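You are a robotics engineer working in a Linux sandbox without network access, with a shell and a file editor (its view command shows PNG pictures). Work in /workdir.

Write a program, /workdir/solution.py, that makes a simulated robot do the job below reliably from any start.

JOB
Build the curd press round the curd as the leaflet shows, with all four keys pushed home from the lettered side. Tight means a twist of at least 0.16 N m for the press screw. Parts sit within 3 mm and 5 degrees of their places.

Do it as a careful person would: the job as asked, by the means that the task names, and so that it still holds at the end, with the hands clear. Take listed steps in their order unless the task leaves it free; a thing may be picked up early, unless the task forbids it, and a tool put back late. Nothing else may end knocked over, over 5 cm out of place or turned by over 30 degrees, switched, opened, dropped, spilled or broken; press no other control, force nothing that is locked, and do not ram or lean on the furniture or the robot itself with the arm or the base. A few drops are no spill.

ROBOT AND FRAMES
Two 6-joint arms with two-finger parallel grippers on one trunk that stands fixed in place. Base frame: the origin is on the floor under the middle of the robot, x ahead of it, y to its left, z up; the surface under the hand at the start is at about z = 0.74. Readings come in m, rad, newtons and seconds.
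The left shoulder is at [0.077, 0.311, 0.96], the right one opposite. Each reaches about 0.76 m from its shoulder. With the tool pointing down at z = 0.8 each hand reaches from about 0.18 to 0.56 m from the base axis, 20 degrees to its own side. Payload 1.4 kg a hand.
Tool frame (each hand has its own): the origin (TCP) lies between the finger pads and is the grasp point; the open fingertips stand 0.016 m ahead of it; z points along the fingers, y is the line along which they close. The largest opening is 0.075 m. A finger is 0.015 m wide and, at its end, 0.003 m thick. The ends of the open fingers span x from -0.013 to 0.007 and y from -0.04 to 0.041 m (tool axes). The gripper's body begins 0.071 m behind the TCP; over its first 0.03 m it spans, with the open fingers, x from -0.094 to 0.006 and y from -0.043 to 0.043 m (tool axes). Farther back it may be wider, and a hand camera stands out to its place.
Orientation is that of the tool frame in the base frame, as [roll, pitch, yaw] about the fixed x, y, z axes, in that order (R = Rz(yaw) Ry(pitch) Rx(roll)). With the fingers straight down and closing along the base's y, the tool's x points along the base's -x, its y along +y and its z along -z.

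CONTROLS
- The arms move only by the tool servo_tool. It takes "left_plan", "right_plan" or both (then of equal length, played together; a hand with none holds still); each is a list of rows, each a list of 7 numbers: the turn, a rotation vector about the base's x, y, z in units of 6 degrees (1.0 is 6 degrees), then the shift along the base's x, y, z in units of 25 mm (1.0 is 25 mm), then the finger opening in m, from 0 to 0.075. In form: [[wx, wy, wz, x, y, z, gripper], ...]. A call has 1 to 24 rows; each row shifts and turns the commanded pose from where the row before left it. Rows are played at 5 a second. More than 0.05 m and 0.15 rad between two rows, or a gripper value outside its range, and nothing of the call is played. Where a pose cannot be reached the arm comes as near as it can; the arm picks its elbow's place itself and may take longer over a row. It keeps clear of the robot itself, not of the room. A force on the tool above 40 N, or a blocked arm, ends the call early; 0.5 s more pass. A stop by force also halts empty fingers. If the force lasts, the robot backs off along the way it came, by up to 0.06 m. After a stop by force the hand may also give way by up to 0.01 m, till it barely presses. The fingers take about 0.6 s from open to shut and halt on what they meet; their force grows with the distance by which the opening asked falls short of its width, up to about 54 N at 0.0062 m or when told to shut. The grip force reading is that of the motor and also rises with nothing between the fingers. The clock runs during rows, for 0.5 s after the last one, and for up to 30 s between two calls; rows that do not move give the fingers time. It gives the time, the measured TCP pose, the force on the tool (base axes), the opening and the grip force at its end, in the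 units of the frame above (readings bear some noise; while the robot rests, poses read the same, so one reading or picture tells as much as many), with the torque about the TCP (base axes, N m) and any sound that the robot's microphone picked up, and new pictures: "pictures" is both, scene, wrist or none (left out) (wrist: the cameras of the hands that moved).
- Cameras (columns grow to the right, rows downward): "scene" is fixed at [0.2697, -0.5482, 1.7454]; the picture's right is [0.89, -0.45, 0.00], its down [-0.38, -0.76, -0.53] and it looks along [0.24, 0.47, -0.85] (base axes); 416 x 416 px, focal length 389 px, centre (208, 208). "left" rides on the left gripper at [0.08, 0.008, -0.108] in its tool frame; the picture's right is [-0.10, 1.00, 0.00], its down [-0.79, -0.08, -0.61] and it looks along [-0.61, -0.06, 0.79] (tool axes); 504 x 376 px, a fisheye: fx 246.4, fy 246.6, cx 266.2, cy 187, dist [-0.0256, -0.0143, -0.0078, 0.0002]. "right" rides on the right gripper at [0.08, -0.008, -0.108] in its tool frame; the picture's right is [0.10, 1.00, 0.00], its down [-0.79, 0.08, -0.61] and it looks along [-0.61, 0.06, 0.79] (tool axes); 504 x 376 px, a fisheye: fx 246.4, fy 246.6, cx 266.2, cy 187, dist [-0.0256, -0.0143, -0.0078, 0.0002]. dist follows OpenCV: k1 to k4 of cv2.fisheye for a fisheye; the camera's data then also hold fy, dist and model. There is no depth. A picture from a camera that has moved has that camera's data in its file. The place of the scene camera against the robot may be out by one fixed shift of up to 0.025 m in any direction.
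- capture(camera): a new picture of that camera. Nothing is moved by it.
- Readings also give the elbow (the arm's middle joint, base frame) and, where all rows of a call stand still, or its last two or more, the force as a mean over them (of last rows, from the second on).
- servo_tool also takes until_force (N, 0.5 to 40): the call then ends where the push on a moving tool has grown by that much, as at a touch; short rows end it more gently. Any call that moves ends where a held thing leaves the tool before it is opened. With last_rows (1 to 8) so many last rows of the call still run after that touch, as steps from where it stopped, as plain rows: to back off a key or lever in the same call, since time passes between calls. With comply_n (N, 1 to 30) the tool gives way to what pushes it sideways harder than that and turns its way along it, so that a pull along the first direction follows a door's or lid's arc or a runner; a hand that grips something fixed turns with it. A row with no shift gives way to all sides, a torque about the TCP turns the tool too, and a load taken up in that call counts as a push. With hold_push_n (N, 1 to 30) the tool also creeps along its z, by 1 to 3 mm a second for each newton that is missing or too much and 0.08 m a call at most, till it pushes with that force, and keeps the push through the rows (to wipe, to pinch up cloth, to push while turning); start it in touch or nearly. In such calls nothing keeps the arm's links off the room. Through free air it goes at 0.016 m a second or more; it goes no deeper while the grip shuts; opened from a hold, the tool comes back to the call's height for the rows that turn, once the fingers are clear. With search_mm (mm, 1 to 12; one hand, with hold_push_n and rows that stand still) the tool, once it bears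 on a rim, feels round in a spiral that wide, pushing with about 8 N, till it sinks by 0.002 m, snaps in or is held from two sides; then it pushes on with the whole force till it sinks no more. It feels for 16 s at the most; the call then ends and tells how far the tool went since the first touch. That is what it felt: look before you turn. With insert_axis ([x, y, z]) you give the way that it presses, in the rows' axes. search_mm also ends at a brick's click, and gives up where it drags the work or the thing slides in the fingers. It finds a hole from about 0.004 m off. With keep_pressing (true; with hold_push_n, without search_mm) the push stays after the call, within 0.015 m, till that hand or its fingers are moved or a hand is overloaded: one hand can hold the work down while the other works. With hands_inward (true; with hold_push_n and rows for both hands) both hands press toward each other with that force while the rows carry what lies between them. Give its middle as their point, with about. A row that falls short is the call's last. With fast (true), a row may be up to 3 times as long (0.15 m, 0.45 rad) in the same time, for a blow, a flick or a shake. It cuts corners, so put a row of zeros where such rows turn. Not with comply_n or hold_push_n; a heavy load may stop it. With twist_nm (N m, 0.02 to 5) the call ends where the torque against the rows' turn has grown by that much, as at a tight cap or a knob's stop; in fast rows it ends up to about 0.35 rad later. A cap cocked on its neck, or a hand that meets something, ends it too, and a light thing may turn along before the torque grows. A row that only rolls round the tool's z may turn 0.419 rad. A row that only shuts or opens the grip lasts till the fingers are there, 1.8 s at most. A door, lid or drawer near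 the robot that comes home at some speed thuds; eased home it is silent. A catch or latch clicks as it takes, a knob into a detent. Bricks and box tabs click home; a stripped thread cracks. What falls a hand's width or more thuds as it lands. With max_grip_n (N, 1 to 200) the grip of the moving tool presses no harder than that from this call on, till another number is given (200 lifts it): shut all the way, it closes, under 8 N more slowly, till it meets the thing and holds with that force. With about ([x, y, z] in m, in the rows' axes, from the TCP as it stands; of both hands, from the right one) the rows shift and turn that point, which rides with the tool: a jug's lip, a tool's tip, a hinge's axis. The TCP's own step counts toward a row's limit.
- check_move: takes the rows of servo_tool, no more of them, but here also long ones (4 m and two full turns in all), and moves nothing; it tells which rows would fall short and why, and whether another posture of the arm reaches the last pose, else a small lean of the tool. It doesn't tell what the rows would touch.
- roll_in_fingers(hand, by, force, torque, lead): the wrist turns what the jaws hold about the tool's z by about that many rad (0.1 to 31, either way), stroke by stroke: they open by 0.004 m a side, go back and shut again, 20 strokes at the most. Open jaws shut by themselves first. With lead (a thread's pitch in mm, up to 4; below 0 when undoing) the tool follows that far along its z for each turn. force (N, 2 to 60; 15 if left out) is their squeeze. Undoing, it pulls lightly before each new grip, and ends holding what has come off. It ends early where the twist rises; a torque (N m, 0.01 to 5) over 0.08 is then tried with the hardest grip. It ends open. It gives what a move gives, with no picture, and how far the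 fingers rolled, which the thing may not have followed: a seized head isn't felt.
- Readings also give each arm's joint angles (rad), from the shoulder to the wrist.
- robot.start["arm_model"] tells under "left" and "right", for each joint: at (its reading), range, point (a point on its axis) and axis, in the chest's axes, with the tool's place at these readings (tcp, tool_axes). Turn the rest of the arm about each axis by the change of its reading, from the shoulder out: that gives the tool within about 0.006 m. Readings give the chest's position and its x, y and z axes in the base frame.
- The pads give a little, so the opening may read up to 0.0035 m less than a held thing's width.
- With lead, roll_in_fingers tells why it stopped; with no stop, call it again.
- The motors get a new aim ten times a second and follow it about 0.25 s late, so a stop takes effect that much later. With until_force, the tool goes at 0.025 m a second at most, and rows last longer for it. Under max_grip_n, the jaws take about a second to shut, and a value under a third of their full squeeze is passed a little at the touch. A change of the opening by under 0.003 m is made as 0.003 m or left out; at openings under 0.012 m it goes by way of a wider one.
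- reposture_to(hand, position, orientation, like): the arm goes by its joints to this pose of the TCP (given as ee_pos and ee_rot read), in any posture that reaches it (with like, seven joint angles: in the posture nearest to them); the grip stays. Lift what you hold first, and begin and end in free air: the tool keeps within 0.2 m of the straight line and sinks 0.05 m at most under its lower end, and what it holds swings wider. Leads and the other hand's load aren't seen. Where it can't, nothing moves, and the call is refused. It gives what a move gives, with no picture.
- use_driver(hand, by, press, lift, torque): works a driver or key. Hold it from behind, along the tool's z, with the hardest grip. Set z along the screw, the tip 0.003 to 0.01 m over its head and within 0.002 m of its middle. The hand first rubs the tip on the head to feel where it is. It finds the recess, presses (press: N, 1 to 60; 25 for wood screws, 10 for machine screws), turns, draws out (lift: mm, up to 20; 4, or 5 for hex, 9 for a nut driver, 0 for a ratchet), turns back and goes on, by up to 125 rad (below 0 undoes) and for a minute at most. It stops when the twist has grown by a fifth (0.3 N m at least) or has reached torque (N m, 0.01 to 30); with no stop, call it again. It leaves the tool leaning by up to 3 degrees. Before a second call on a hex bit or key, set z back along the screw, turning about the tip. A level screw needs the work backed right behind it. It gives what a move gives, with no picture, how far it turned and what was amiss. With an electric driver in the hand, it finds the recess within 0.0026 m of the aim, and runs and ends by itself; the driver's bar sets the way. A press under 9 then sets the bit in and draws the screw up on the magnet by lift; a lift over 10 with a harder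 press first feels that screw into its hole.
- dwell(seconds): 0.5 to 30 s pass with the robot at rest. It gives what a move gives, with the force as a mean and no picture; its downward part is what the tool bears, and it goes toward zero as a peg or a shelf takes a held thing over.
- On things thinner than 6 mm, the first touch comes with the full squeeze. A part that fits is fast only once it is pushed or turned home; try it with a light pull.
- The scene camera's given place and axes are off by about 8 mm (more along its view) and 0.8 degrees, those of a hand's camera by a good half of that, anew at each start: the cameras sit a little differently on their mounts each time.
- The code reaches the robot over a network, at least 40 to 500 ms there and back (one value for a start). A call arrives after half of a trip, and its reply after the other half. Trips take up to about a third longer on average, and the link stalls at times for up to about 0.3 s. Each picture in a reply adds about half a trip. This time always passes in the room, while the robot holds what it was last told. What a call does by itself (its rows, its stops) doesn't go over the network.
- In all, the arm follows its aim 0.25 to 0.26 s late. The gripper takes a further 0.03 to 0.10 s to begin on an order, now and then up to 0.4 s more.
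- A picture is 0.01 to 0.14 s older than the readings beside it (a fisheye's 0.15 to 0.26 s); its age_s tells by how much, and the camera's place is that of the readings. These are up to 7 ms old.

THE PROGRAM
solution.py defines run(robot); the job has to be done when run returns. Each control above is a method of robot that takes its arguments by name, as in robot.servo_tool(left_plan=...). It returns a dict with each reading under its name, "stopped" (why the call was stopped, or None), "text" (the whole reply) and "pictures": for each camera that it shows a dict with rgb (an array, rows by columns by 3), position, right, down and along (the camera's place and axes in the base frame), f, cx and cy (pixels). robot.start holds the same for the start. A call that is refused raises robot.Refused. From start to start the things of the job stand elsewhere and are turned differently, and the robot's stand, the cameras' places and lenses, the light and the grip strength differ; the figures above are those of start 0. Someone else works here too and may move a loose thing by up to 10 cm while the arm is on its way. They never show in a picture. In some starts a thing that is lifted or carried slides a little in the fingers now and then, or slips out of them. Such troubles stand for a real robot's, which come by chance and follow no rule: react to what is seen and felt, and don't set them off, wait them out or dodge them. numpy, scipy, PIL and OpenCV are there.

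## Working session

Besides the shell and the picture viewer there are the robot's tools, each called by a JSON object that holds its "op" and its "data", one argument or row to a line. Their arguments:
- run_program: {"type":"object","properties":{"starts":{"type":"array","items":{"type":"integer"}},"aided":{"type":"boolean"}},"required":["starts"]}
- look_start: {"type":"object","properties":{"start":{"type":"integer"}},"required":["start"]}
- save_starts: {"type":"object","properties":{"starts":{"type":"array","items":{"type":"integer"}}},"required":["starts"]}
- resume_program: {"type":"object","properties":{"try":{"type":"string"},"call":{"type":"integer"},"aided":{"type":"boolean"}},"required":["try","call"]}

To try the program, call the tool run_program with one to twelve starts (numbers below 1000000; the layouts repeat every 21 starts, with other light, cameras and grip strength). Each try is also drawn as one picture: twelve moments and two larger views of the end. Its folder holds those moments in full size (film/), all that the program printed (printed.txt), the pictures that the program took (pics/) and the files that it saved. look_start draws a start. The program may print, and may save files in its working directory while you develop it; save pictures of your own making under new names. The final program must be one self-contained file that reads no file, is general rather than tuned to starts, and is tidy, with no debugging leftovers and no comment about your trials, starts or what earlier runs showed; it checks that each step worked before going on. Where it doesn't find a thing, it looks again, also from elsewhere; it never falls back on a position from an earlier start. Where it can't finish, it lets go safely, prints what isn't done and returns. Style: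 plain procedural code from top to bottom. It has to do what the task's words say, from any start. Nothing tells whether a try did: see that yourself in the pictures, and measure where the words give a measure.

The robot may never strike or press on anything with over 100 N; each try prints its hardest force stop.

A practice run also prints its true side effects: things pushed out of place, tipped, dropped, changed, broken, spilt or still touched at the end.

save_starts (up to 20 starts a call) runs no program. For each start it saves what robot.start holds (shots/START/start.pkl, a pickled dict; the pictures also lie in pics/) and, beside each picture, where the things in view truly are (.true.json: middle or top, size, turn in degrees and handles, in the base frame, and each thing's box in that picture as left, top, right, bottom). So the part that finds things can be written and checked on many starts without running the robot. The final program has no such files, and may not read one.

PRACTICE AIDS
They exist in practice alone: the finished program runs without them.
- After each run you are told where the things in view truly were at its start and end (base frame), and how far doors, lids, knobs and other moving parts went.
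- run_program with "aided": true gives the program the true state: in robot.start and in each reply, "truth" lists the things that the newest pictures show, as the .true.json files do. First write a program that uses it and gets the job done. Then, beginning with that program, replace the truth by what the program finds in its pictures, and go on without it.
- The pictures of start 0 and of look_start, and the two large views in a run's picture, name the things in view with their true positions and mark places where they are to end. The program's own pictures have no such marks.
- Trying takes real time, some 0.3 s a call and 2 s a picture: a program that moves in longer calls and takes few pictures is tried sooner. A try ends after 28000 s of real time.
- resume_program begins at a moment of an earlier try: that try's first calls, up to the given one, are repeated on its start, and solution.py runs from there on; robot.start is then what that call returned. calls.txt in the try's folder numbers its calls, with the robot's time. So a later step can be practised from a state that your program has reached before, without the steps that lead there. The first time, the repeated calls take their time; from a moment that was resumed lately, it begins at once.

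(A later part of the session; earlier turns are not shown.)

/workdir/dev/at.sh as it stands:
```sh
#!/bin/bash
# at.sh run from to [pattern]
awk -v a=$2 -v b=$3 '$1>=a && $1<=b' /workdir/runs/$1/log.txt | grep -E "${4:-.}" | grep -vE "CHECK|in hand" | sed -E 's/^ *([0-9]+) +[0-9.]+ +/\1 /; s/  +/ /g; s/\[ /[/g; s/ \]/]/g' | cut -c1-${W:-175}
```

{"op": "run_program", "data": {
  "starts": [23,27,35,39,0,1,4,5,7,29,30,40],
  "aided": true
}}

```text
start 23: the program ran to its end; ended at 2245 s after 929 calls; force stops 0; side effects: none; picture: runs/026_start23/film.png
truly, at the start (base frame, m): press base middle [0.47, -0.054, 0.762], turned 27.0 degrees; drain plate middle [0.49, 0.343, 0.755], turned -95.0 degrees; curd block middle [0.366, 0.372, 0.77], turned 23.0 degrees; grooved board middle [0.61, 0.312, 0.787], turned -95.0 degrees; end board middle [0.596, 0.157, 0.781], turned -95.0 degrees; press upright middle [0.556, -0.371, 0.763], turned 98.0 degrees; grooved board middle [0.555, 0.317, 0.787], turned -95.0 degrees; end board middle [0.541, 0.162, 0.781], turned -95.0 degrees; press upright middle [0.504, -0.363, 0.763], turned 98.0 degrees; long key middle [0.443, -0.273, 0.758], turned -99.0 degrees; long key middle [0.435, -0.323, 0.758], turned -99.0 degrees; short key middle [0.404, -0.368, 0.758], turned -99.0 degrees; short key middle [0.396, -0.418, 0.758], turned -99.0 degrees; press follower middle [0.4, 0.127, 0.765], turned -25.0 degrees; thrust pad middle [0.634, 0.106, 0.749], turned 20.0 degrees; press beam middle [0.606, -0.416, 0.761], turned -99.0 degrees
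truly, at the end (base frame, m): press base middle [0.416, -0.018, 0.762], turned -14.0 degrees; grooved board middle [0.425, 0.018, 0.81], turned 166.0 degrees; end board middle [0.367, -0.005, 0.816], turned -104.0 degrees; press upright middle [0.319, 0.006, 0.841], turned -14.0 degrees; grooved board middle [0.406, -0.055, 0.81], turned -14.0 degrees; end board middle [0.464, -0.031, 0.816], turned -104.0 degrees; press upright middle [0.513, -0.044, 0.841], turned -14.0 degrees; long key middle [0.312, -0.025, 0.766], turned -14.0 degrees; long key middle [0.505, -0.075, 0.766], turned -15.0 degrees; short key middle [0.317, -0.004, 0.911], turned -14.0 degrees; short key middle [0.511, -0.053, 0.911], turned -14.0 degrees; press follower middle [0.417, -0.019, 0.848], turned 166.0 degrees; thrust pad middle [0.417, -0.019, 0.866], turned 31.0 degrees; press beam middle [0.416, -0.019, 0.896], turned -14.0 degrees; press screw middle [0.416, -0.019, 0.909], turned 166.0 degrees; frame parts board middle [0.496, -0.398, 0.755], turned -99.0 degrees
ba46 pl57 cu95 si65 si65 en190 en129 fo73 pa148 up172 up78 lo95 lo88 be77 sh93 sh91 sc129 sh24 calls 929 t 2245 real 6132

start 27: the program ran to its end; ended at 1663 s after 713 calls; force stops 1, the hardest at 42 N; side effects: none; picture: runs/026_start27/film.png
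truly, at the start (base frame, m): press base middle [0.572, -0.02, 0.762], turned 7.0 degrees; drain plate middle [0.481, 0.382, 0.755], turned 85.0 degrees; curd block middle [0.365, 0.367, 0.77], turned -144.0 degrees; grooved board middle [0.59, 0.3, 0.787], turned -90.0 degrees; end board middle [0.59, 0.145, 0.781], turned -90.0 degrees; press upright middle [0.551, -0.371, 0.763], turned 93.0 degrees; grooved board middle [0.535, 0.3, 0.787], turned -90.0 degrees; end board middle [0.535, 0.145, 0.781], turned -90.0 degrees; press upright middle [0.499, -0.366, 0.763], turned 93.0 degrees; long key middle [0.432, -0.28, 0.758], turned -96.0 degrees; long key middle [0.427, -0.329, 0.758], turned -96.0 degrees; short key middle [0.399, -0.377, 0.758], turned -96.0 degrees; short key middle [0.394, -0.427, 0.758], turned -96.0 degrees; press follower middle [0.438, 0.113, 0.765], turned -7.0 degrees; press beam middle [0.604, -0.413, 0.761], turned -96.0 degrees; press screw middle [0.38, -0.504, 0.782], turned 44.0 degrees
truly, at the end (base frame, m): press base middle [0.382, -0.049, 0.762], turned -36.0 degrees; grooved board middle [0.405, -0.017, 0.81], turned 144.0 degrees; end board middle [0.342, -0.019, 0.816], turned -126.0 degrees; press upright middle [0.301, 0.01, 0.841], turned -36.0 degrees; grooved board middle [0.36, -0.079, 0.81], turned -35.0 degrees; end board middle [0.423, -0.078, 0.816], turned -126.0 degrees; press upright middle [0.463, -0.107, 0.841], turned -36.0 degrees; long key middle [0.282, -0.018, 0.766], turned -35.0 degrees; long key middle [0.444, -0.134, 0.766], turned -36.0 degrees; short key middle [0.457, -0.116, 0.911], turned -36.0 degrees; press follower middle [0.385, -0.045, 0.848], turned 144.0 degrees; thrust pad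 middle [0.385, -0.045, 0.866], turned 82.0 degrees; press beam middle [0.382, -0.048, 0.896], turned -36.0 degrees; press screw middle [0.341, -0.156, 0.752], turned -150.0 degrees; frame parts board middle [0.492, -0.401, 0.755], turned -96.0 degrees; mould parts board middle [0.477, 0.236, 0.752], turned -89.0 degrees
[710] The press is not finished: the screw could not be put in its place. Not in place: screw. The screw is not tight.
ba38 pl57 cu60 si59 si63 en82 en83 fo119 pa183 up72 up69 lo81 lo83 be64 sh77 sh68 sc329 calls 713 t 1663 real 4745

start 35: the program ran to its end; ended at 849 s after 293 calls; force stops 0; side effects: cp curd broken; picture: runs/026_start35/film.png
truly, at the start (base frame, m): press base middle [0.476, 0.005, 0.762], turned 168.0 degrees; drain plate middle [0.446, 0.417, 0.755], turned -77.0 degrees; curd block middle [0.361, 0.459, 0.77], turned -87.0 degrees; grooved board middle [0.576, 0.413, 0.787], turned -86.0 degrees; end board middle [0.587, 0.258, 0.781], turned -86.0 degrees; press upright middle [0.535, -0.239, 0.763], turned 98.0 degrees; grooved board middle [0.521, 0.409, 0.787], turned -86.0 degrees; end board middle [0.532, 0.254, 0.781], turned -86.0 degrees; press upright middle [0.483, -0.239, 0.763], turned 98.0 degrees; long key middle [0.408, -0.16, 0.758], turned -90.0 degrees; long key middle [0.408, -0.21, 0.758], turned -90.0 degrees; short key middle [0.385, -0.26, 0.758], turned -90.0 degrees; short key middle [0.385, -0.31, 0.758], turned -90.0 degrees; press follower middle [0.439, 0.288, 0.765], turned 75.0 degrees; press beam middle [0.624, -0.373, 0.76], turned 95.0 degrees; press screw middle [0.361, -0.388, 0.762], turned 24.0 degrees
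truly, at the end (base frame, m): press base middle [0.431, 0.0, 0.762], turned -15.0 degrees; drain plate middle [0.431, 0.0, 0.787], turned 165.0 degrees; curd block middle [0.429, 0.009, 0.813], turned 165.0 degrees; grooved board middle [0.576, 0.413, 0.787], turned -86.0 degrees; end board middle [0.587, 0.258, 0.781], turned -86.0 degrees; press upright middle [0.535, -0.239, 0.763], turned 98.0 degrees; grooved board middle [0.521, 0.409, 0.787], turned -86.0 degrees; end board middle [0.532, 0.254, 0.781], turned -86.0 degrees; press upright middle [0.483, -0.239, 0.763], turned 98.0 degrees; long key middle [0.408, -0.16, 0.758], turned -90.0 degrees; long key middle [0.408, -0.21, 0.758], turned -90.0 degrees; short key middle [0.385, -0.26, 0.758], turned -90.0 degrees; short key middle [0.385, -0.31, 0.758], turned -90.0 degrees; press follower middle [0.439, 0.288, 0.765], turned 75.0 degrees; press beam middle [0.624, -0.373, 0.76], turned 95.0 degrees; press screw middle [0.361, -0.388, 0.762], turned 24.0 degrees
[291] The press is not finished: the curd could not be put in its place. Not in place: side board, side board, end board, end board, curd, follower, pad, long key, long key, short key, short key, upright, upright, beam, screw. The screw is not tight.
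ba105 pl67 cu593 calls 293 t 849 real 2427

start 39: the program ran to its end; ended at 2146 s after 883 calls; force stops 0; side effects: none; picture: runs/026_start39/film.png
truly, at the start (base frame, m): press base middle [0.516, 0.077, 0.762], turned 37.0 degrees; drain plate middle [0.507, 0.465, 0.755], turned -90.0 degrees; curd block middle [0.381, 0.36, 0.77], turned -78.0 degrees; grooved board middle [0.629, 0.445, 0.787], turned -90.0 degrees; end board middle [0.629, 0.29, 0.781], turned -90.0 degrees; press upright middle [0.58, -0.215, 0.763], turned 97.0 degrees; grooved board middle [0.574, 0.445, 0.787], turned -90.0 degrees; end board middle [0.574, 0.29, 0.781], turned -90.0 degrees; press upright middle [0.528, -0.209, 0.763], turned 97.0 degrees; long key middle [0.463, -0.122, 0.758], turned -97.0 degrees; long key middle [0.457, -0.172, 0.758], turned -97.0 degrees; short key middle [0.428, -0.219, 0.758], turned -97.0 degrees; short key middle [0.423, -0.268, 0.758], turned -97.0 degrees; press follower middle [0.48, 0.338, 0.765], turned -3.0 degrees; thrust pad middle [0.52, 0.255, 0.759], turned -10.0 degrees; press beam middle [0.632, -0.258, 0.761], turned -97.0 degrees
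truly, at the end (base frame, m): press base middle [0.412, 0.028, 0.76], turned -16.0 degrees; grooved board middle [0.42, 0.065, 0.808], turned 164.0 degrees; end board middle [0.459, 0.015, 0.815], turned 75.0 degrees; press upright middle [0.313, 0.056, 0.837], turned -16.0 degrees; grooved board middle [0.4, -0.008, 0.808], turned -16.0 degrees; end board middle [0.362, 0.043, 0.813], turned 75.0 degrees; press upright middle [0.505, 0.001, 0.841], turned -16.0 degrees; long key middle [0.306, 0.025, 0.762], turned -16.0 degrees; long key middle [0.498, -0.03, 0.766], turned -16.0 degrees; short key middle [0.308, 0.046, 0.907], turned -17.0 degrees; short key middle [0.501, -0.009, 0.911], turned -16.0 degrees; press follower middle [0.41, 0.029, 0.846], turned 164.0 degrees; thrust pad middle [0.409, 0.029, 0.864], turned -121.0 degrees; press beam middle [0.408, 0.029, 0.894], turned 164.0 degrees; press screw middle [0.408, 0.029, 0.907], turned 166.0 degrees; mould parts board middle [0.511, 0.395, 0.752], turned -99.0 degrees
ba41 pl61 cu48 si65 si142 en130 en140 fo126 pa86 up166 up89 lo114 lo86 be80 sh83 sh90 sc71 sh25 calls 883 t 2146 real 5830

start 0: the program ran to its end; ended at 1925 s after 829 calls; force stops 0; side effects: none; picture: runs/026_start0/film.png
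truly, at the start (base frame, m): press base middle [0.459, -0.004, 0.762], turned -20.0 degrees; drain plate middle [0.423, 0.424, 0.755], turned -87.0 degrees; curd block middle [0.325, 0.465, 0.77], turned 42.0 degrees; grooved board middle [0.546, 0.411, 0.787], turned -87.0 degrees; end board middle [0.554, 0.256, 0.781], turned -87.0 degrees; press upright middle [0.484, -0.261, 0.763], turned 99.0 degrees; grooved board middle [0.491, 0.408, 0.787], turned -87.0 degrees; end board middle [0.5, 0.253, 0.781], turned -87.0 degrees; press upright middle [0.433, -0.254, 0.763], turned 99.0 degrees; long key middle [0.368, -0.167, 0.758], turned -97.0 degrees; long key middle [0.362, -0.217, 0.758], turned -97.0 degrees; short key middle [0.333, -0.263, 0.758], turned -97.0 degrees; short key middle [0.327, -0.313, 0.758], turned -97.0 degrees; press follower middle [0.406, 0.301, 0.765], turned -87.0 degrees; thrust pad middle [0.352, 0.25, 0.759], turned -32.0 degrees; press beam middle [0.552, -0.352, 0.761], turned 68.0 degrees
truly, at the end (base frame, m): press base middle [0.426, -0.004, 0.762], turned -16.0 degrees; grooved board middle [0.436, 0.032, 0.81], turned 164.0 degrees; end board middle [0.378, 0.01, 0.816], turned -105.0 degrees; press upright middle [0.33, 0.023, 0.841], turned -16.0 degrees; grooved board middle [0.416, -0.04, 0.81], turned -16.0 degrees; end board middle [0.474, -0.017, 0.816], turned -105.0 degrees; press upright middle [0.522, -0.032, 0.841], turned -16.0 degrees; long key middle [0.321, -0.008, 0.766], turned -16.0 degrees; long key middle [0.514, -0.063, 0.766], turned -16.0 degrees; short key middle [0.327, 0.013, 0.911], turned -16.0 degrees; short key middle [0.519, -0.042, 0.911], turned -16.0 degrees; press follower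 middle [0.425, -0.003, 0.848], turned 164.0 degrees; thrust pad middle [0.426, -0.003, 0.866], turned -48.0 degrees; press beam middle [0.426, -0.004, 0.896], turned -16.0 degrees; press screw middle [0.426, -0.004, 0.909], turned 73.0 degrees; mould parts board middle [0.44, 0.34, 0.752], turned -87.0 degrees
ba42 pl62 cu101 si64 si72 en87 en86 fo66 pa75 up202 up74 lo94 lo94 be67 sh115 sh82 sc71 calls 829 t 1925 real 5390

start 1: the program ran to its end; ended at 1818 s after 832 calls; force stops 0; side effects: none; picture: runs/026_start1/film.png
truly, at the start (base frame, m): press base middle [0.503, 0.082, 0.762], turned 44.0 degrees; drain plate middle [0.468, 0.47, 0.755], turned -90.0 degrees; curd block middle [0.345, 0.388, 0.77], turned 3.0 degrees; grooved board middle [0.59, 0.45, 0.787], turned -90.0 degrees; end board middle [0.59, 0.295, 0.781], turned -90.0 degrees; press upright middle [0.531, -0.231, 0.763], turned 89.0 degrees; grooved board middle [0.535, 0.45, 0.787], turned -90.0 degrees; end board middle [0.535, 0.295, 0.781], turned -90.0 degrees; press upright middle [0.48, -0.22, 0.763], turned 89.0 degrees; long key middle [0.425, -0.126, 0.758], turned -103.0 degrees; long key middle [0.414, -0.175, 0.758], turned -103.0 degrees; short key middle [0.38, -0.219, 0.758], turned -103.0 degrees; short key middle [0.369, -0.267, 0.758], turned -103.0 degrees; press follower middle [0.423, 0.271, 0.765], turned 3.0 degrees; thrust pad middle [0.642, 0.296, 0.749], turned 61.0 degrees; press beam middle [0.579, -0.279, 0.761], turned -103.0 degrees
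truly, at the end (base frame, m): press base middle [0.421, -0.007, 0.762], turned -15.0 degrees; grooved board middle [0.43, 0.03, 0.81], turned 165.0 degrees; end board middle [0.372, 0.007, 0.816], turned -105.0 degrees; press upright middle [0.324, 0.019, 0.841], turned -15.0 degrees; grooved board middle [0.411, -0.043, 0.81], turned -15.0 degrees; end board middle [0.469, -0.019, 0.816], turned 75.0 degrees; press upright middle [0.517, -0.033, 0.841], turned -15.0 degrees; long key middle [0.315, -0.012, 0.766], turned -15.0 degrees; long key middle [0.509, -0.064, 0.766], turned -15.0 degrees; short key middle [0.321, 0.009, 0.911], turned -15.0 degrees; short key middle [0.514, -0.043, 0.911], turned -15.0 degrees; press follower middle [0.42, -0.006, 0.848], turned 165.0 degrees; thrust pad middle [0.42, -0.005, 0.866], turned 47.0 degrees; press beam middle [0.42, -0.007, 0.896], turned 165.0 degrees; press screw middle [0.42, -0.007, 0.909], turned 165.0 degrees; mould parts board middle [0.479, 0.382, 0.752], turned -91.0 degrees
ba39 pl92 cu38 si56 si114 en89 en74 fo63 pa102 up140 up67 lo87 lo82 be66 sh77 sh71 sc57 sh24 calls 832 t 1818 real 5284

start 4: the program ran to its end; ended at 1396 s after 661 calls; force stops 0; side effects: none; picture: runs/026_start4/film.png
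truly, at the start (base frame, m): press base middle [0.512, -0.022, 0.762], turned -85.0 degrees; drain plate middle [0.469, 0.373, 0.755], turned 4.0 degrees; curd block middle [0.361, 0.361, 0.77], turned -95.0 degrees; grooved board middle [0.61, 0.352, 0.787], turned -89.0 degrees; end board middle [0.613, 0.197, 0.781], turned -89.0 degrees; press upright middle [0.546, -0.303, 0.763], turned 96.0 degrees; grooved board middle [0.555, 0.351, 0.787], turned -89.0 degrees; end board middle [0.558, 0.196, 0.781], turned -89.0 degrees; press upright middle [0.494, -0.301, 0.763], turned 96.0 degrees; long key middle [0.422, -0.219, 0.758], turned -92.0 degrees; long key middle [0.42, -0.269, 0.758], turned -92.0 degrees; short key middle [0.395, -0.318, 0.758], turned -92.0 degrees; short key middle [0.393, -0.368, 0.758], turned -92.0 degrees; press follower middle [0.492, 0.213, 0.765], turned -66.0 degrees; thrust pad middle [0.398, 0.168, 0.759], turned -49.0 degrees; press beam middle [0.601, -0.342, 0.761], turned -92.0 degrees
truly, at the end (base frame, m): press base middle [0.418, 0.024, 0.762], turned -14.0 degrees; curd block middle [0.418, 0.023, 0.813], turned -14.0 degrees; grooved board middle [0.427, 0.06, 0.81], turned 166.0 degrees; end board middle [0.369, 0.037, 0.816], turned -104.0 degrees; press upright middle [0.322, 0.049, 0.841], turned -14.0 degrees; grooved board middle [0.409, -0.013, 0.81], turned -14.0 degrees; end board middle [0.467, 0.011, 0.816], turned -104.0 degrees; press upright middle [0.516, -0.001, 0.841], turned -14.0 degrees; long key middle [0.314, 0.017, 0.766], turned -14.0 degrees; long key middle [0.507, -0.033, 0.766], turned -15.0 degrees; short key middle [0.32, 0.038, 0.911], turned -14.0 degrees; short key middle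 [0.513, -0.011, 0.911], turned -14.0 degrees; press follower middle [0.417, 0.024, 0.848], turned 166.0 degrees; thrust pad middle [0.418, 0.025, 0.866], turned 115.0 degrees; press beam middle [0.419, 0.023, 0.896], turned -14.0 degrees; press screw middle [0.419, 0.023, 0.921], turned 141.0 degrees
[659] The press is not finished: the screw does not become tight. Not in place: nothing. The screw is not tight.
ba42 pl80 cu58 si58 si60 en75 en79 fo70 pa71 up79 up65 lo90 lo84 be56 sh83 sh81 sc64 calls 661 t 1396 real 4039

start 5: the program ran to its end; ended at 1663 s after 814 calls; force stops 0; side effects: none; picture: runs/026_start5/film.png
truly, at the start (base frame, m): press base middle [0.508, -0.048, 0.762], turned 14.0 degrees; drain plate middle [0.477, 0.316, 0.755], turned 73.0 degrees; curd block middle [0.385, 0.333, 0.77], turned -93.0 degrees; grooved board middle [0.592, 0.303, 0.787], turned -93.0 degrees; end board middle [0.584, 0.148, 0.781], turned -93.0 degrees; press upright middle [0.521, -0.325, 0.763], turned 89.0 degrees; grooved board middle [0.537, 0.306, 0.787], turned -93.0 degrees; end board middle [0.529, 0.151, 0.781], turned -93.0 degrees; press upright middle [0.47, -0.317, 0.763], turned 89.0 degrees; long key middle [0.408, -0.227, 0.758], turned -99.0 degrees; long key middle [0.4, -0.276, 0.758], turned -99.0 degrees; short key middle [0.37, -0.322, 0.758], turned -99.0 degrees; short key middle [0.362, -0.372, 0.758], turned -99.0 degrees; press follower middle [0.465, 0.113, 0.765], turned 89.0 degrees; thrust pad middle [0.369, 0.15, 0.759], turned 73.0 degrees; press beam middle [0.601, -0.441, 0.757], turned 81.0 degrees
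truly, at the end (base frame, m): press base middle [0.416, -0.026, 0.762], turned -10.0 degrees; grooved board middle [0.422, 0.011, 0.81], turned 170.0 degrees; end board middle [0.366, -0.016, 0.816], turned -100.0 degrees; press upright middle [0.317, -0.008, 0.841], turned -10.0 degrees; grooved board middle [0.409, -0.063, 0.81], turned -10.0 degrees; end board middle [0.465, -0.035, 0.816], turned -100.0 degrees; press upright middle [0.514, -0.045, 0.841], turned -10.0 degrees; long key middle [0.311, -0.04, 0.766], turned -10.0 degrees; long key middle [0.508, -0.076, 0.766], turned -10.0 degrees; short key middle [0.316, -0.018, 0.911], turned -10.0 degrees; short key middle [0.512, -0.054, 0.911], turned -10.0 degrees; press follower middle [0.416, -0.025, 0.848], turned -11.0 degrees; thrust pad middle [0.416, -0.025, 0.866], turned -116.0 degrees; press beam middle [0.415, -0.026, 0.896], turned 170.0 degrees; press screw middle [0.415, -0.026, 0.909], turned 124.0 degrees; frame parts board middle [0.46, -0.352, 0.755], turned -99.0 degrees
ba34 pl89 cu43 si61 si55 en76 en77 fo61 pa66 up122 up67 lo88 lo71 be62 sh78 sh77 sc53 sh17 sh16 calls 814 t 1663 real 4935

start 7: the program ran to its end; ended at 1821 s after 891 calls; force stops 0; side effects: none; picture: runs/026_start7/film.png
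truly, at the start (base frame, m): press base middle [0.428, 0.044, 0.762], turned 32.0 degrees; drain plate middle [0.407, 0.459, 0.755], turned 25.0 degrees; curd block middle [0.303, 0.488, 0.77], turned 70.0 degrees; grooved board middle [0.542, 0.41, 0.787], turned -92.0 degrees; end board middle [0.536, 0.255, 0.781], turned -92.0 degrees; press upright middle [0.47, -0.233, 0.763], turned 101.0 degrees; grooved board middle [0.487, 0.412, 0.787], turned -92.0 degrees; end board middle [0.481, 0.257, 0.781], turned -92.0 degrees; press upright middle [0.418, -0.231, 0.763], turned 101.0 degrees; long key middle [0.347, -0.149, 0.758], turned -92.0 degrees; long key middle [0.345, -0.199, 0.758], turned -92.0 degrees; short key middle [0.319, -0.248, 0.758], turned -92.0 degrees; short key middle [0.317, -0.298, 0.758], turned -92.0 degrees; press follower middle [0.409, 0.263, 0.765], turned 164.0 degrees; thrust pad middle [0.582, 0.304, 0.749], turned 137.0 degrees; press beam middle [0.526, -0.272, 0.761], turned -92.0 degrees
truly, at the end (base frame, m): press base middle [0.422, 0.012, 0.762], turned -15.0 degrees; grooved board middle [0.431, 0.049, 0.81], turned 165.0 degrees; end board middle [0.373, 0.026, 0.816], turned 75.0 degrees; press upright middle [0.325, 0.037, 0.841], turned -15.0 degrees; grooved board middle [0.412, -0.024, 0.81], turned -15.0 degrees; end board middle [0.47, 0.0, 0.816], turned -105.0 degrees; press upright middle [0.519, -0.013, 0.841], turned -15.0 degrees; long key middle [0.317, 0.006, 0.766], turned -15.0 degrees; long key middle [0.511, -0.045, 0.766], turned -14.0 degrees; short key middle [0.323, 0.028, 0.911], turned -15.0 degrees; short key middle [0.516, -0.023, 0.911], turned -15.0 degrees; press follower middle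 [0.422, 0.014, 0.848], turned -15.0 degrees; thrust pad middle [0.422, 0.013, 0.866], turned 122.0 degrees; press beam middle [0.422, 0.012, 0.896], turned 165.0 degrees; press screw middle [0.422, 0.012, 0.909], turned 119.0 degrees; mould parts board middle [0.43, 0.349, 0.752], turned -92.0 degrees
ba37 pl49 cu153 si55 si52 en80 en84 fo61 pa60 up113 up70 lo117 lo112 be61 sh106 sh69 sc59 sh23 sh25 calls 891 t 1821 real 5364

start 29: the program ran to its end; ended at 1746 s after 755 calls; force stops 0; side effects: none; picture: runs/026_start29/film.png
truly, at the start (base frame, m): press base middle [0.451, -0.022, 0.762], turned -91.0 degrees; drain plate middle [0.416, 0.372, 0.755], turned -87.0 degrees; curd block middle [0.297, 0.418, 0.77], turned -75.0 degrees; grooved board middle [0.539, 0.359, 0.787], turned -87.0 degrees; end board middle [0.547, 0.204, 0.781], turned -87.0 degrees; press upright middle [0.504, -0.299, 0.763], turned 100.0 degrees; grooved board middle [0.484, 0.356, 0.787], turned -87.0 degrees; end board middle [0.492, 0.201, 0.781], turned -87.0 degrees; press upright middle [0.452, -0.3, 0.763], turned 100.0 degrees; long key middle [0.375, -0.223, 0.758], turned -89.0 degrees; long key middle [0.376, -0.273, 0.758], turned -89.0 degrees; short key middle [0.354, -0.324, 0.758], turned -89.0 degrees; short key middle [0.356, -0.374, 0.758], turned -89.0 degrees; press follower middle [0.423, 0.247, 0.765], turned -87.0 degrees; thrust pad middle [0.368, 0.202, 0.759], turned -3.0 degrees; press beam middle [0.562, -0.333, 0.761], turned -89.0 degrees
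truly, at the end (base frame, m): press base middle [0.419, 0.004, 0.762], turned -15.0 degrees; grooved board middle [0.428, 0.041, 0.81], turned 165.0 degrees; end board middle [0.37, 0.018, 0.816], turned -105.0 degrees; press upright middle [0.322, 0.029, 0.841], turned -15.0 degrees; grooved board middle [0.409, -0.032, 0.81], turned -14.0 degrees; end board middle [0.467, -0.008, 0.816], turned 75.0 degrees; press upright middle [0.515, -0.021, 0.841], turned -15.0 degrees; long key middle [0.314, -0.001, 0.766], turned -15.0 degrees; long key middle [0.507, -0.053, 0.766], turned -15.0 degrees; short key middle [0.512, -0.031, 0.911], turned -15.0 degrees; short key middle [0.319, 0.02, 0.911], turned -14.0 degrees; press follower middle [0.419, 0.006, 0.848], turned 165.0 degrees; thrust pad middle [0.419, 0.005, 0.866], turned 161.0 degrees; press beam middle [0.418, 0.004, 0.896], turned -15.0 degrees; press screw middle [0.418, 0.004, 0.909], turned 71.0 degrees; frame parts board middle [0.45, -0.336, 0.755], turned -89.0 degrees
ba46 pl62 cu52 si66 si63 en91 en88 fo64 pa75 up88 up70 lo102 lo92 be70 sh88 sh82 sc65 calls 755 t 1746 real 5186

start 30: the program ran to its end; ended at 1564 s after 748 calls; force stops 0; side effects: none; picture: runs/026_start30/film.png
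truly, at the start (base frame, m): press base middle [0.445, -0.009, 0.762], turned -11.0 degrees; drain plate middle [0.472, 0.41, 0.755], turned -114.0 degrees; curd block middle [0.344, 0.376, 0.77], turned -36.0 degrees; grooved board middle [0.59, 0.35, 0.787], turned -90.0 degrees; end board middle [0.59, 0.195, 0.781], turned -90.0 degrees; press upright middle [0.526, -0.317, 0.763], turned 101.0 degrees; grooved board middle [0.535, 0.35, 0.787], turned -90.0 degrees; end board middle [0.535, 0.195, 0.781], turned -90.0 degrees; press upright middle [0.474, -0.314, 0.763], turned 101.0 degrees; long key middle [0.404, -0.232, 0.758], turned -93.0 degrees; long key middle [0.401, -0.281, 0.758], turned -93.0 degrees; short key middle [0.376, -0.33, 0.758], turned -93.0 degrees; short key middle [0.373, -0.38, 0.758], turned -93.0 degrees; press follower middle [0.415, 0.239, 0.765], turned 79.0 degrees; thrust pad middle [0.505, 0.328, 0.759], turned -175.0 degrees; press beam middle [0.604, -0.444, 0.761], turned -96.0 degrees
truly, at the end (base frame, m): press base middle [0.415, 0.005, 0.762], turned -15.0 degrees; grooved board middle [0.425, 0.042, 0.81], turned 165.0 degrees; end board middle [0.367, 0.019, 0.816], turned -104.0 degrees; press upright middle [0.319, 0.03, 0.841], turned -15.0 degrees; grooved board middle [0.406, -0.031, 0.81], turned -15.0 degrees; end board middle [0.463, -0.008, 0.816], turned -105.0 degrees; press upright middle [0.512, -0.02, 0.841], turned -15.0 degrees; long key middle [0.311, -0.001, 0.766], turned -15.0 degrees; long key middle [0.504, -0.052, 0.766], turned -15.0 degrees; short key middle [0.316, 0.02, 0.911], turned -13.0 degrees; short key middle [0.51, -0.031, 0.911], turned -15.0 degrees; press follower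 middle [0.415, 0.005, 0.848], turned -15.0 degrees; thrust pad middle [0.416, 0.005, 0.866], turned -100.0 degrees; press beam middle [0.416, 0.005, 0.896], turned -15.0 degrees; press screw middle [0.416, 0.005, 0.909], turned 165.0 degrees; frame parts board middle [0.47, -0.351, 0.755], turned -93.0 degrees
ba31 pl54 cu59 si56 si60 en76 en72 fo69 pa63 up81 up65 lo95 lo76 be52 sh80 sh83 sc59 calls 748 t 1564 real 4713

start 40: the program ran to its end; ended at 1917 s after 900 calls; force stops 0; side effects: none; picture: runs/026_start40/film.png
truly, at the start (base frame, m): press base middle [0.441, -0.048, 0.762], turned 22.0 degrees; drain plate middle [0.423, 0.367, 0.755], turned -91.0 degrees; curd block middle [0.312, 0.438, 0.769], turned -53.0 degrees; grooved board middle [0.545, 0.346, 0.787], turned -91.0 degrees; end board middle [0.543, 0.191, 0.781], turned -91.0 degrees; press upright middle [0.482, -0.293, 0.763], turned 113.0 degrees; grooved board middle [0.49, 0.346, 0.787], turned -91.0 degrees; end board middle [0.488, 0.191, 0.781], turned -91.0 degrees; press upright middle [0.43, -0.3, 0.763], turned 113.0 degrees; long key middle [0.345, -0.232, 0.758], turned -82.0 degrees; long key middle [0.352, -0.282, 0.758], turned -82.0 degrees; short key middle [0.336, -0.335, 0.758], turned -82.0 degrees; short key middle [0.343, -0.384, 0.758], turned -82.0 degrees; press follower middle [0.413, 0.275, 0.765], turned 4.0 degrees; thrust pad middle [0.309, 0.14, 0.759], turned -77.0 degrees; press beam middle [0.543, -0.321, 0.761], turned -82.0 degrees
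truly, at the end (base frame, m): press base middle [0.42, -0.005, 0.762], turned -15.0 degrees; drain plate middle [0.42, -0.006, 0.787], turned -15.0 degrees; grooved board middle [0.43, 0.032, 0.81], turned 165.0 degrees; end board middle [0.372, 0.009, 0.816], turned -105.0 degrees; press upright middle [0.324, 0.021, 0.841], turned -15.0 degrees; grooved board middle [0.41, -0.041, 0.81], turned -15.0 degrees; end board middle [0.469, -0.017, 0.816], turned 75.0 degrees; press upright middle [0.516, -0.031, 0.841], turned -15.0 degrees; long key middle [0.315, -0.01, 0.766], turned -15.0 degrees; long key middle [0.508, -0.063, 0.766], turned -15.0 degrees; short key middle [0.514, -0.042, 0.911], turned -15.0 degrees; short key middle [0.321, 0.012, 0.911], turned -15.0 degrees; press follower middle [0.42, -0.003, 0.848], turned -15.0 degrees; thrust pad middle [0.42, -0.004, 0.866], turned 68.0 degrees; press beam middle [0.42, -0.005, 0.896], turned -15.0 degrees; press screw middle [0.42, -0.005, 0.909], turned 167.0 degrees
ba37 pl69 cu52 si59 si53 en219 en75 fo73 pa199 up109 up64 lo86 lo76 be46 sh102 sh77 sc61 sh25 calls 900 t 1917 real 5615
```

```bash
cd /workdir; for s in 23 27 35 39 0 1 4 5 7 29 30 40; do echo "--- $s"; grep -E "PRINT|EXAMINE|STOPPED|fits False" runs/026_start$s/log.txt | grep -v "left the tool; the comm.*XX" | sed -E 's/^ *([0-9]+) +[0-9.]+ +/\1 /; s/PRINT Trying again: //; s/; the commanded pose.*//; s/  +/ /g' | cut -c1-110 | uniq -f1 | grep -v "STOPPED stopped in row . (.* hand): the held thing left" | head -24; done
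```

```text
--- 23
216 fits False foot [-2.3 2.5 -3.5] rot [ 0.1 2. -0. ] [0.61 0.75] -> foot [-2.3 2.5 -3.5] rot [ 0.1 2. -0. ]
216 EXAMINE
220 fits False foot [-7. 2.4 0.2] rot [ 0.4 -0.5 0.1] [0.55 0.67] -> foot [-7. 2.4 0.2] rot [ 0.4 -0.5 0.1]
220 the end board has not stayed in its place
273 the fingers do not get round the end board
--- 27
252 the follower is not where it was
306 the pad slipped out of the fingers
628 STOPPED stopped in row 11 (right hand): the held thing left the tool
630 the screw slipped out of the fingers
648 the screw is nowhere to be seen
683 the fingers do not get round the screw
702 the left arm is held up
703 the right arm is held up
710 STOPPED stopped in row 17 (right hand): the force on the tool passed its limit at 42 N (the readings are f
710 the right arm was stopped: stopped in row 17 (right hand): the force on the tool passed its limit at 42 N 
710 PRINT The press is not finished: the screw could not be put in its place. Not in place: screw. The screw i
711 the left arm is held up
--- 35
127 the left arm is held up
176 fits False foot [-7.7 12.9 -2. ] rot [-2.4 1.2 2.3] [0.36 0.28] -> foot [-7.7 12.9 -2. ] rot [-2.4 1.2 2.3
176 EXAMINE
180 fits False foot [-4.7 10.8 0. ] rot [-4.4 0. -0.1] [0.28 0.55] -> foot [-4.7 10.8 0. ] rot [-4.4 0. -0.1]
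180 the curd has not stayed in its place
183 the curd lies otherwise than was thought
191 the fingers missed the curd
211 the curd is nowhere to be seen
291 PRINT The press is not finished: the curd could not be put in its place. Not in place: side board, side bo
--- 39
133 the side board slipped out of the fingers
186 the end board lies otherwise than was thought
239 the end board is not where it was
285 the follower is not where it was
327 the pad is not where it was
429 the upright is not where it was
508 fits False foot [-0.6 -1.1 0.9] rot [ 1.5 -8.7 0.7] [] -> foot [-0.6 -1.1 0.9] rot [ 1.5 -8.7 0.7]
508 the long key has not gone home
--- 0
92 fits False foot [-2.1 -0.6 0.4] rot [-0.5 0.3 -0.6] [0.75 0.79] -> foot [-2.1 -0.6 0.4] rot [-0.5 0.3 -0.6]
92 EXAMINE
96 fits False foot [-2. -0.5 0.3] rot [ 0.1 0.1 -0.3] [0.68 0.72] -> foot [-2. -0.5 0.3] rot [ 0.1 0.1 -0.3]
96 the curd has not stayed in its place
319 the upright lies otherwise than was thought
--- 1
50 the plate is not where it was
62 the plate slipped out of the fingers
806 STOPPED stopped in row 3 (right hand): the torque grew by the amount asked
--- 4
53 the fingers do not get round the plate
109 fits False foot [-1.2 -0.1 0.4] rot [-1.6 -0.7 -2.5] [0.77 0.82] -> foot [-1.2 -0.1 0.4] rot [-1.6 -0.7 -2
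109 EXAMINE
614 the left arm is held up
659 PRINT The press is not finished: the screw does not become tight. Not in place: nothing. The screw is not 
--- 5
--- 7
74 the curd is not where it was
116 fits False foot [-2.1 0.3 0.2] rot [-0.4 0.9 -0.6] [0.67 0.73] -> foot [-2.1 0.3 0.2] rot [-0.4 0.9 -0.6]
116 EXAMINE
120 fits False foot [-2.4 0.7 0.2] rot [-0.3 0.3 -0.7] [0.68 0.7 ] -> foot [-2.4 0.7 0.2] rot [-0.3 0.3 -0.7]
120 the curd has not stayed in its place
854 STOPPED stopped in row 3 (right hand): the torque grew by the amount asked
856 STOPPED stopped in row 2 (right hand): the torque grew by the amount asked
--- 29
--- 30
271 fits False foot [-0.2 -0.1 0.3] rot [-0.7 2.1 -0.5] [0.74 0.76] -> foot [-0.2 -0.1 0.3] rot [-0.7 2.1 -0.5
271 EXAMINE
375 the long key is not where it was
--- 40
43 the plate is not where it was
198 fits False foot [-0.4 1.9 1.1] rot [ 1.3 -0.2 -1.2] [0.61 0.65] -> foot [-0.4 1.9 1.1] rot [ 1.3 -0.2 -1.2
198 EXAMINE
202 fits False foot [ 0.4 -9.1 -3.4] rot [-0.2 2.8 -0.4] [0.44 0.69] -> foot [ 0.4 -9.1 -3.4] rot [-0.2 2.8 -0
202 the end board has not stayed in its place
321 the other arm is in the way of the left one
357 the left arm cannot reach far enough
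366 no hand can take the pad to its place
872 STOPPED stopped in row 3 (right hand): the torque grew by the amount asked
874 STOPPED stopped in row 2 (right hand): the torque grew by the amount asked
```

```bash
cd /workdir && W=200 dev/at.sh 026_start4 590 622 | head -50; grep PRINT runs/026_start4/log.txt | tail -12 | cut -c1-100
```

```text
590 enter 2 foot [-1. -0.2 9.2] rot [-0.2 -0.1 -0.1] F [0. 0. 0.]
591 rest_in 2 foot [-1. -0.2 9.2] rot [-0.2 -0.1 -0.1] F [0. 0. 0.]
592 look r base 0.84/57/0 d0.1,0.0 | screw 0.61/319/1 d0.4,0.3 T [2.1 -0.6 145.5] est [0.8 0.4 145.1] tilt 3 yaw 86.0
593 look l base 0.89/81/1 d0.2,0.0 | screw 0.57/92/2 d0.4,1.3 T [2.1 -0.6 145.5] est [0.8 0.4 144.8] tilt 3 yaw 86.0
593 is_in True foot [0. -0.2 -0.6] rot [-0.1 -1.4 -0.8]
594 fingers r 65.0 -> 65.0 F 0.0 moved [1.3 0.6 0.6]
595 move r at [384. 28. 986.] len 45 err [0.2 -0.2 -3.5] w 65.0
596 look r base 0.92/49/0 d0.0,0.0 | screw! 0.32/302/8 d0.0,0.0 T [-0.1 -0.1 136.5] est [0.7 0.4 135.3] tilt 0 yaw 155.0
597 look l base 0.83/82/1 d0.2,0.0 | screw! 0.32/136/7 d0.0,0.0 T [-0.1 -0.1 136.5] est [0.7 0.4 135.3] tilt 0 yaw 155.0
597 is_in True foot [0. -0.2 -0.] rot [-0.1 -1.4 -0.8]
597 fits True foot [0. -0.2 -0.] rot [-0.1 -1.4 -0.8] [] -> foot [0. -0.2 -0.] rot [-0.1 -1.4 -0.8]
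597 ===== recheck long key
598 move r at [512. -120. 810.] len 264 err [1.2 0.4 1.2] w 74.9
599 look r base 0.94/472/0 d0.3,0.1 | long k 0.80/118/1 d1.7,0.5 T [100.6 -32.3 -18.5] est [100.6 -30.4 -18.] tilt 90 yaw 0.0
599 recheck foot [0.4 1.6 1.6] rot [1. -1.1 0.2]
599 ===== recheck long key
600 move r at [320. -118. 812.] len 194 err [0.4 -1.2 -1.4] w 74.9
601 look r base 0.92/436/0 d0.3,0.1 | long k 0.91/90/0 d2.6,0.1 T [-99.7 -33.7 -18.6] est [-99.7 -29.5 -17.6] tilt 90 yaw 0.0
601 recheck foot [0.2 2.5 2.1] rot [1. -0.9 0.1]
601 ===== recheck short key
602 move l at [290. 450. 1000.] len 407 err [0.4 0.3 0.2] w 74.9
604 move r at [522. 16. 987.] len 299 err [-2.1 0.2 -1.6] w 74.9
605 look r base 0.95/481/1 d0.7,0.1 | screw! 0.40/74/1 d0.0,0.0 | short 0.88/156/1 d0.3,0.2 T [99.7 -9.9 126.6] est [100.2 -10.2 127.2] tilt 92 yaw 0.0
605 recheck foot [-0.6 0. 0.4] rot [-1.6 0.7 -0.5]
605 ===== recheck short key
606 move r at [281. 21. 958.] len 242 err [2.5 -0.8 2.] w 74.9
607 look r base 0.87/315/1 d0.6,0.2 | screw! 0.23/136/15 d0.0,0.0 | short 0.77/196/0 d0.2,0.2 T [-99.4 -11.9 126.4] est [-100.2 -10. 127.2] tilt 92 yaw 0.0
607 recheck foot [0.5 -0. 0.7] rot [-2. 0.2 0.5]
607 ===== 18 tighten
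609 move r at [290. -450. 1000.] len 474 err [-0.5 0.1 0.4] w 74.9
610 move l at [419. 21. 985.] len 449 err [-1.8 -0.8 0.6] w 40.0
611 move r at [432. -111. 911.] len 378 err [0.3 0.7 -0.5] w 74.9
612 look l base 0.90/285/0 d0.5,0.1 | screw! 0.14/266/2 d0.0,0.0 | screw! 0.14/266/2 d0.0,0.0 T [-0.1 -0.1 136.5] est [0.6 0.5 135.2] tilt 0 yaw 155.0
613 look r base 0.84/590/0 d0.2,0.0 | screw! 0.36/182/8 d0.0,0.0 | screw! 0.36/182/8 d0.0,0.0 T [-0.1 -0.1 136.5] est [0.5 0.6 135.2] tilt 0 yaw 155.0
614 move l at [420. 16. 977.] len 28 err [-0.3 -5.3 20.8] w 40.0
614 PRINT Trying again: the left arm is held up
614 ===== 18 tighten
615 move l at [421. 23. 975.] len 9 err [0.1 1.5 -8.6] w 40.0
616 move r at [431. -111. 908.] len 5 err [-0.3 0.2 -3.1] w 74.9
617 look l base 0.92/293/0 d0.1,0.0 | screw! 0.13/278/2 d0.0,0.0 | screw! 0.13/278/2 d0.0,0.0 T?
618 look r base 0.86/581/4 d0.8,0.1 | screw! 0.40/183/11 d0.0,0.0 | screw! 0.40/183/11 d0.0,0.0 T?
619 move l at [421. 18. 976.] len 20 err [-0.2 -3.8 20.5] w 40.0
619 PRINT Trying again: the left arm is held up
619 ===== 18 tighten
620 move l at [420. 23. 975.] len 8 err [-0.7 1.3 -9.1] w 40.0
621 move r at [431. -111. 913.] len 3 err [0.1 -0.2 1.8] w 74.9
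622 look l base 0.92/295/1 d0.4,0.1 | screw! 0.12/273/3 d0.0,0.0 | screw! 0.12/272/3 d0.0,0.0 T?
  53  121.4 PRINT Trying again: the fingers do not get round the plate
 614 1312.5 PRINT Trying again: the left arm is held up
 619 1320.9 PRINT Trying again: the left arm is held up
 624 1329.5 PRINT Trying again: the left arm is held up
 629 1337.9 PRINT Trying again: the left arm is held up
 634 1346.4 PRINT Trying again: the left arm is held up
 639 1355.1 PRINT Trying again: the left arm is held up
 644 1363.5 PRINT Trying again: the left arm is held up
 649 1372.2 PRINT Trying again: the left arm is held up
 654 1380.5 PRINT Trying again: the left arm is held up
 659 1388.9 PRINT Trying again: the left arm is held up
 659 1388.9 PRINT The press is not finished: the screw does not become tight. Not in place: nothing.
```

```bash
cd /workdir && W=200 dev/at.sh 026_start27 598 660 | head -70
```

```text
598 set_toe 2 foot [0. 18.4 0.5] rot [-0. -0.1 0.1] toe [0. 18.4 0.5] F [0. 0. 0.]
599 push 1 foot [0.3 10.3 0.6] rot [-0.3 -0.1 0.] toe [0.3 10.3 0.6] F [0. 0. 0.]
600 push 1 foot [0.5 -1.9 0.7] rot [-0.3 -0.1 0.] toe [0.5 -1.9 0.7] F [0. 0. 0.]
601 rest_in 2 foot [0.9 -2. 0.9] rot [-0.3 -0.1 0.] toe [0.9 -2. 0.9] F [0. -0. -0.1]
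602 look r base 0.75/562/1 d0.7,0.1 | short 0.59/90/0 d0.2,0.3 T [-101. -11.1 126.2] est [-101.1 -14.4 127.6] tilt 90 yaw 0.0
603 look l base 0.84/217/2 d1.1,0.2 | beam! 0.45/329/3 d0.0,0.0 | short 0.61/47/1 d0.4,1.2 T [-101. -10.9 126.2] est [-101.1 -14.3 127.2] tilt 90 yaw 0.0
603 is_in True foot [0.2 -2.3 -0.8] rot [1.4 -0.1 -0.]
604 fingers r 25.0 -> 25.0 F 0.0 moved [-0.3 -0.1 -0.1]
605 move r at [312. -28. 970.] len 45 err [0.5 1.8 -1.1] w 25.0
606 look r base 0.72/507/0 d0.4,0.1 | short 0.78/161/1 d0.8,0.8 T [-100.8 -11.8 126.2] est [-100.8 -14.9 127.4] tilt 92 yaw 0.0
607 look l base 0.83/195/0 d0.1,0.0 | side b! 0.45/85/1 d0.0,0.0 | short 0.55/89/5 d1.5,1.3 T [-100.8 -11.8 126.2] est [-100.6 -13.8 126.5] tilt 92 yaw 0.0
607 is_in True foot [-0.2 -2.7 -0.4] rot [-0.4 0.3 -0.]
607 fits True foot [-0.2 -2.7 -0.4] rot [-0.4 0.3 -0.] [] -> foot [-0.2 -2.7 -0.4] rot [-0.4 0.3 -0.]
609 move r at [310. -67. 920.] len 62 err [-1.5 -1.6 0.6] w 0.0
610 look r base 0.96/439/2 d0.8,0.1 | short 0.66/178/1 d0.2,0.6 T [-100.8 -11.8 126.2] est [-100.6 -13.7 126.4] tilt 92 yaw 0.0
611 look l base 0.83/199/0 d0.1,0.0 | short 0.61/89/1 d0.2,0.3 T [-100.7 -11.8 126.2] est [-100.6 -13.6 126.6] tilt 92 yaw 0.0
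612 push 1 foot [0.8 10.2 0.5] rot [0. 0.1 -0.] toe [0.8 10.2 0.5] F [0. 0. 0.]
613 push 1 foot [2.2 1.3 -0.8] rot [0.4 -0.1 0.] toe [2.2 1.3 -0.8] F [0. 0. 0.]
614 poke 1 foot [-0.7 -4.6 5.6] rot [-1.3 0.2 -0.2] toe [-0.7 -4.6 5.6] F [0. -3. -0.]
615 move r at [314. -55. 920.] len 15 err [0.3 1.2 0.4] w 0.0
616 look r base 0.93/223/1 d0.4,0.2 | short 0.65/178/2 d1.0,1.2 T [-100.8 -7.9 126.2] est [-100.8 -9.5 126.3] tilt 92 yaw 0.0
617 look l base 0.80/197/1 d0.4,0.1 | short 0.63/90/1 d0.4,0.4 T [-100.8 -7.8 126.2] est [-100.6 -9.4 126.7] tilt 92 yaw 0.0
617 is_in True foot [-0.4 -0.5 0.5] rot [-1.3 -0.3 -0.9]
617 fits True foot [-0.4 -0.5 0.5] rot [-1.3 -0.3 -0.9] [] -> foot [-0.4 -0.5 0.5] rot [-1.3 -0.3 -0.9]
617 ===== 17 screw
617 plan screw right -0.03 direct pt [0. 0. 57.] lean 17 skew 0 seat [420. -16. 888.]
618 move r at [382. -507. 857.] len 462 err [1. 1. 0.1] w 23.0
619 look r screw 0.79/258/1 d1.5,0.6 T?
620 move r at [388. -501. 832.] len 25 err [-0.1 1.1 0.6] w 23.0
621 look r screw 0.78/287/1 d0.5,0.3 T?
622 move r at [392. -498. 816.] len 19 err [-0.1 0.3 1.] w 23.0
623 fingers r 0.0 -> 13.3 F 57.3 moved [-0.1 -0.1 -0.3]
624 move r at [392. -498. 838.] len 25 err [0. 0.1 -2.] w 13.3
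625 move r at [392. -498. 840.] len 2 err [0.1 -0.1 -0.6] w 13.3
626 fingers r 0.0 -> 13.3 F 56.7 moved [0. -0. 0.]
627 look r screw 0.65/192/1 d0.3,0.9 T?
627 plan screw right -0.01 direct pt [0.29 -0.07 57.79] lean 17 skew 0 seat [420. -16. 888.]
628 STOPPED stopped in row 11 (right hand): the held thing left the tool; the commanded pose is now the measured one
628 TEXT heard: thud
629 fingers r 23.0 -> 23.0 F 0.1 moved [0.2 0.4 -0.4]
630 move r at [477. -256. 976.] len 45 err [-0.7 -0.5 -2.8] w 23.0
630 move r at [477. -256. 976.] len 505 err [66.5 -239.8 -14.2] w 23.0
630 PRINT Trying again: the screw slipped out of the fingers
631 move r at [491. -231. 896.] len 86 err [1.2 0.7 1.4] w 75.0
632 look r base 0.79/354/4 d0.5,0.2 T?
633 move r at [452. -310. 982.] len 124 err [-0.6 -0.7 -0.7] w 75.0
634 look r right 0.94/375/2 d1.6,0.2 | base 0.81/288/1 d0.5,0.0 T?
634 find screw False 0.33 False
635 move r at [374. -313. 990.] len 81 err [0.9 0.2 0.1] w 75.0
636 look r left t 0.88/79/1 d2.7,0.2 | base 0.84/409/1 d0.3,0.0 T?
636 find screw False 0.51 False
637 move r at [401. -103. 996.] len 212 err [-2.1 -0.1 -0.8] w 75.0
638 look r right 0.86/311/3 d2.3,0.3 | base 0.79/499/1 d0.5,0.0 T?
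638 find screw False 0.51 False
639 move r at [330. -340. 975.] len 248 err [2.2 -0.9 0.7] w 75.0
640 look r base 0.76/363/2 d0.5,0.1 T?
640 find screw False 0.29 False
641 move l at [444. 140. 997.] len 318 err [0.2 -0.1 -5.6] w 75.0
642 look l base 0.83/469/2 d0.2,0.1 T?
643 move l at [372. 282. 988.] len 162 err [0.4 0.7 3.4] w 75.0
644 look l base 0.81/489/2 d0.2,0.1 T?
644 find screw False 0.32 False
645 move l at [301. 284. 966.] len 75 err [0.3 -0.7 1.7] w 75.0
646 look l left t 0.70/641/7 d2.3,0.4 | base 0.77/339/1 d0.4,0.0 T?
646 find screw False 0.27 False
647 move l at [465. 399. 990.] len 200 err [-0.6 0.3 2.2] w 75.0
648 look l base 0.81/138/1 d0.6,0.1 T?
648 find screw False 0.3 False
648 PRINT Trying again: the screw is nowhere to be seen
649 move r at [564. -243. 902.] len 263 err [0.5 -0.1 1.2] w 75.0
```

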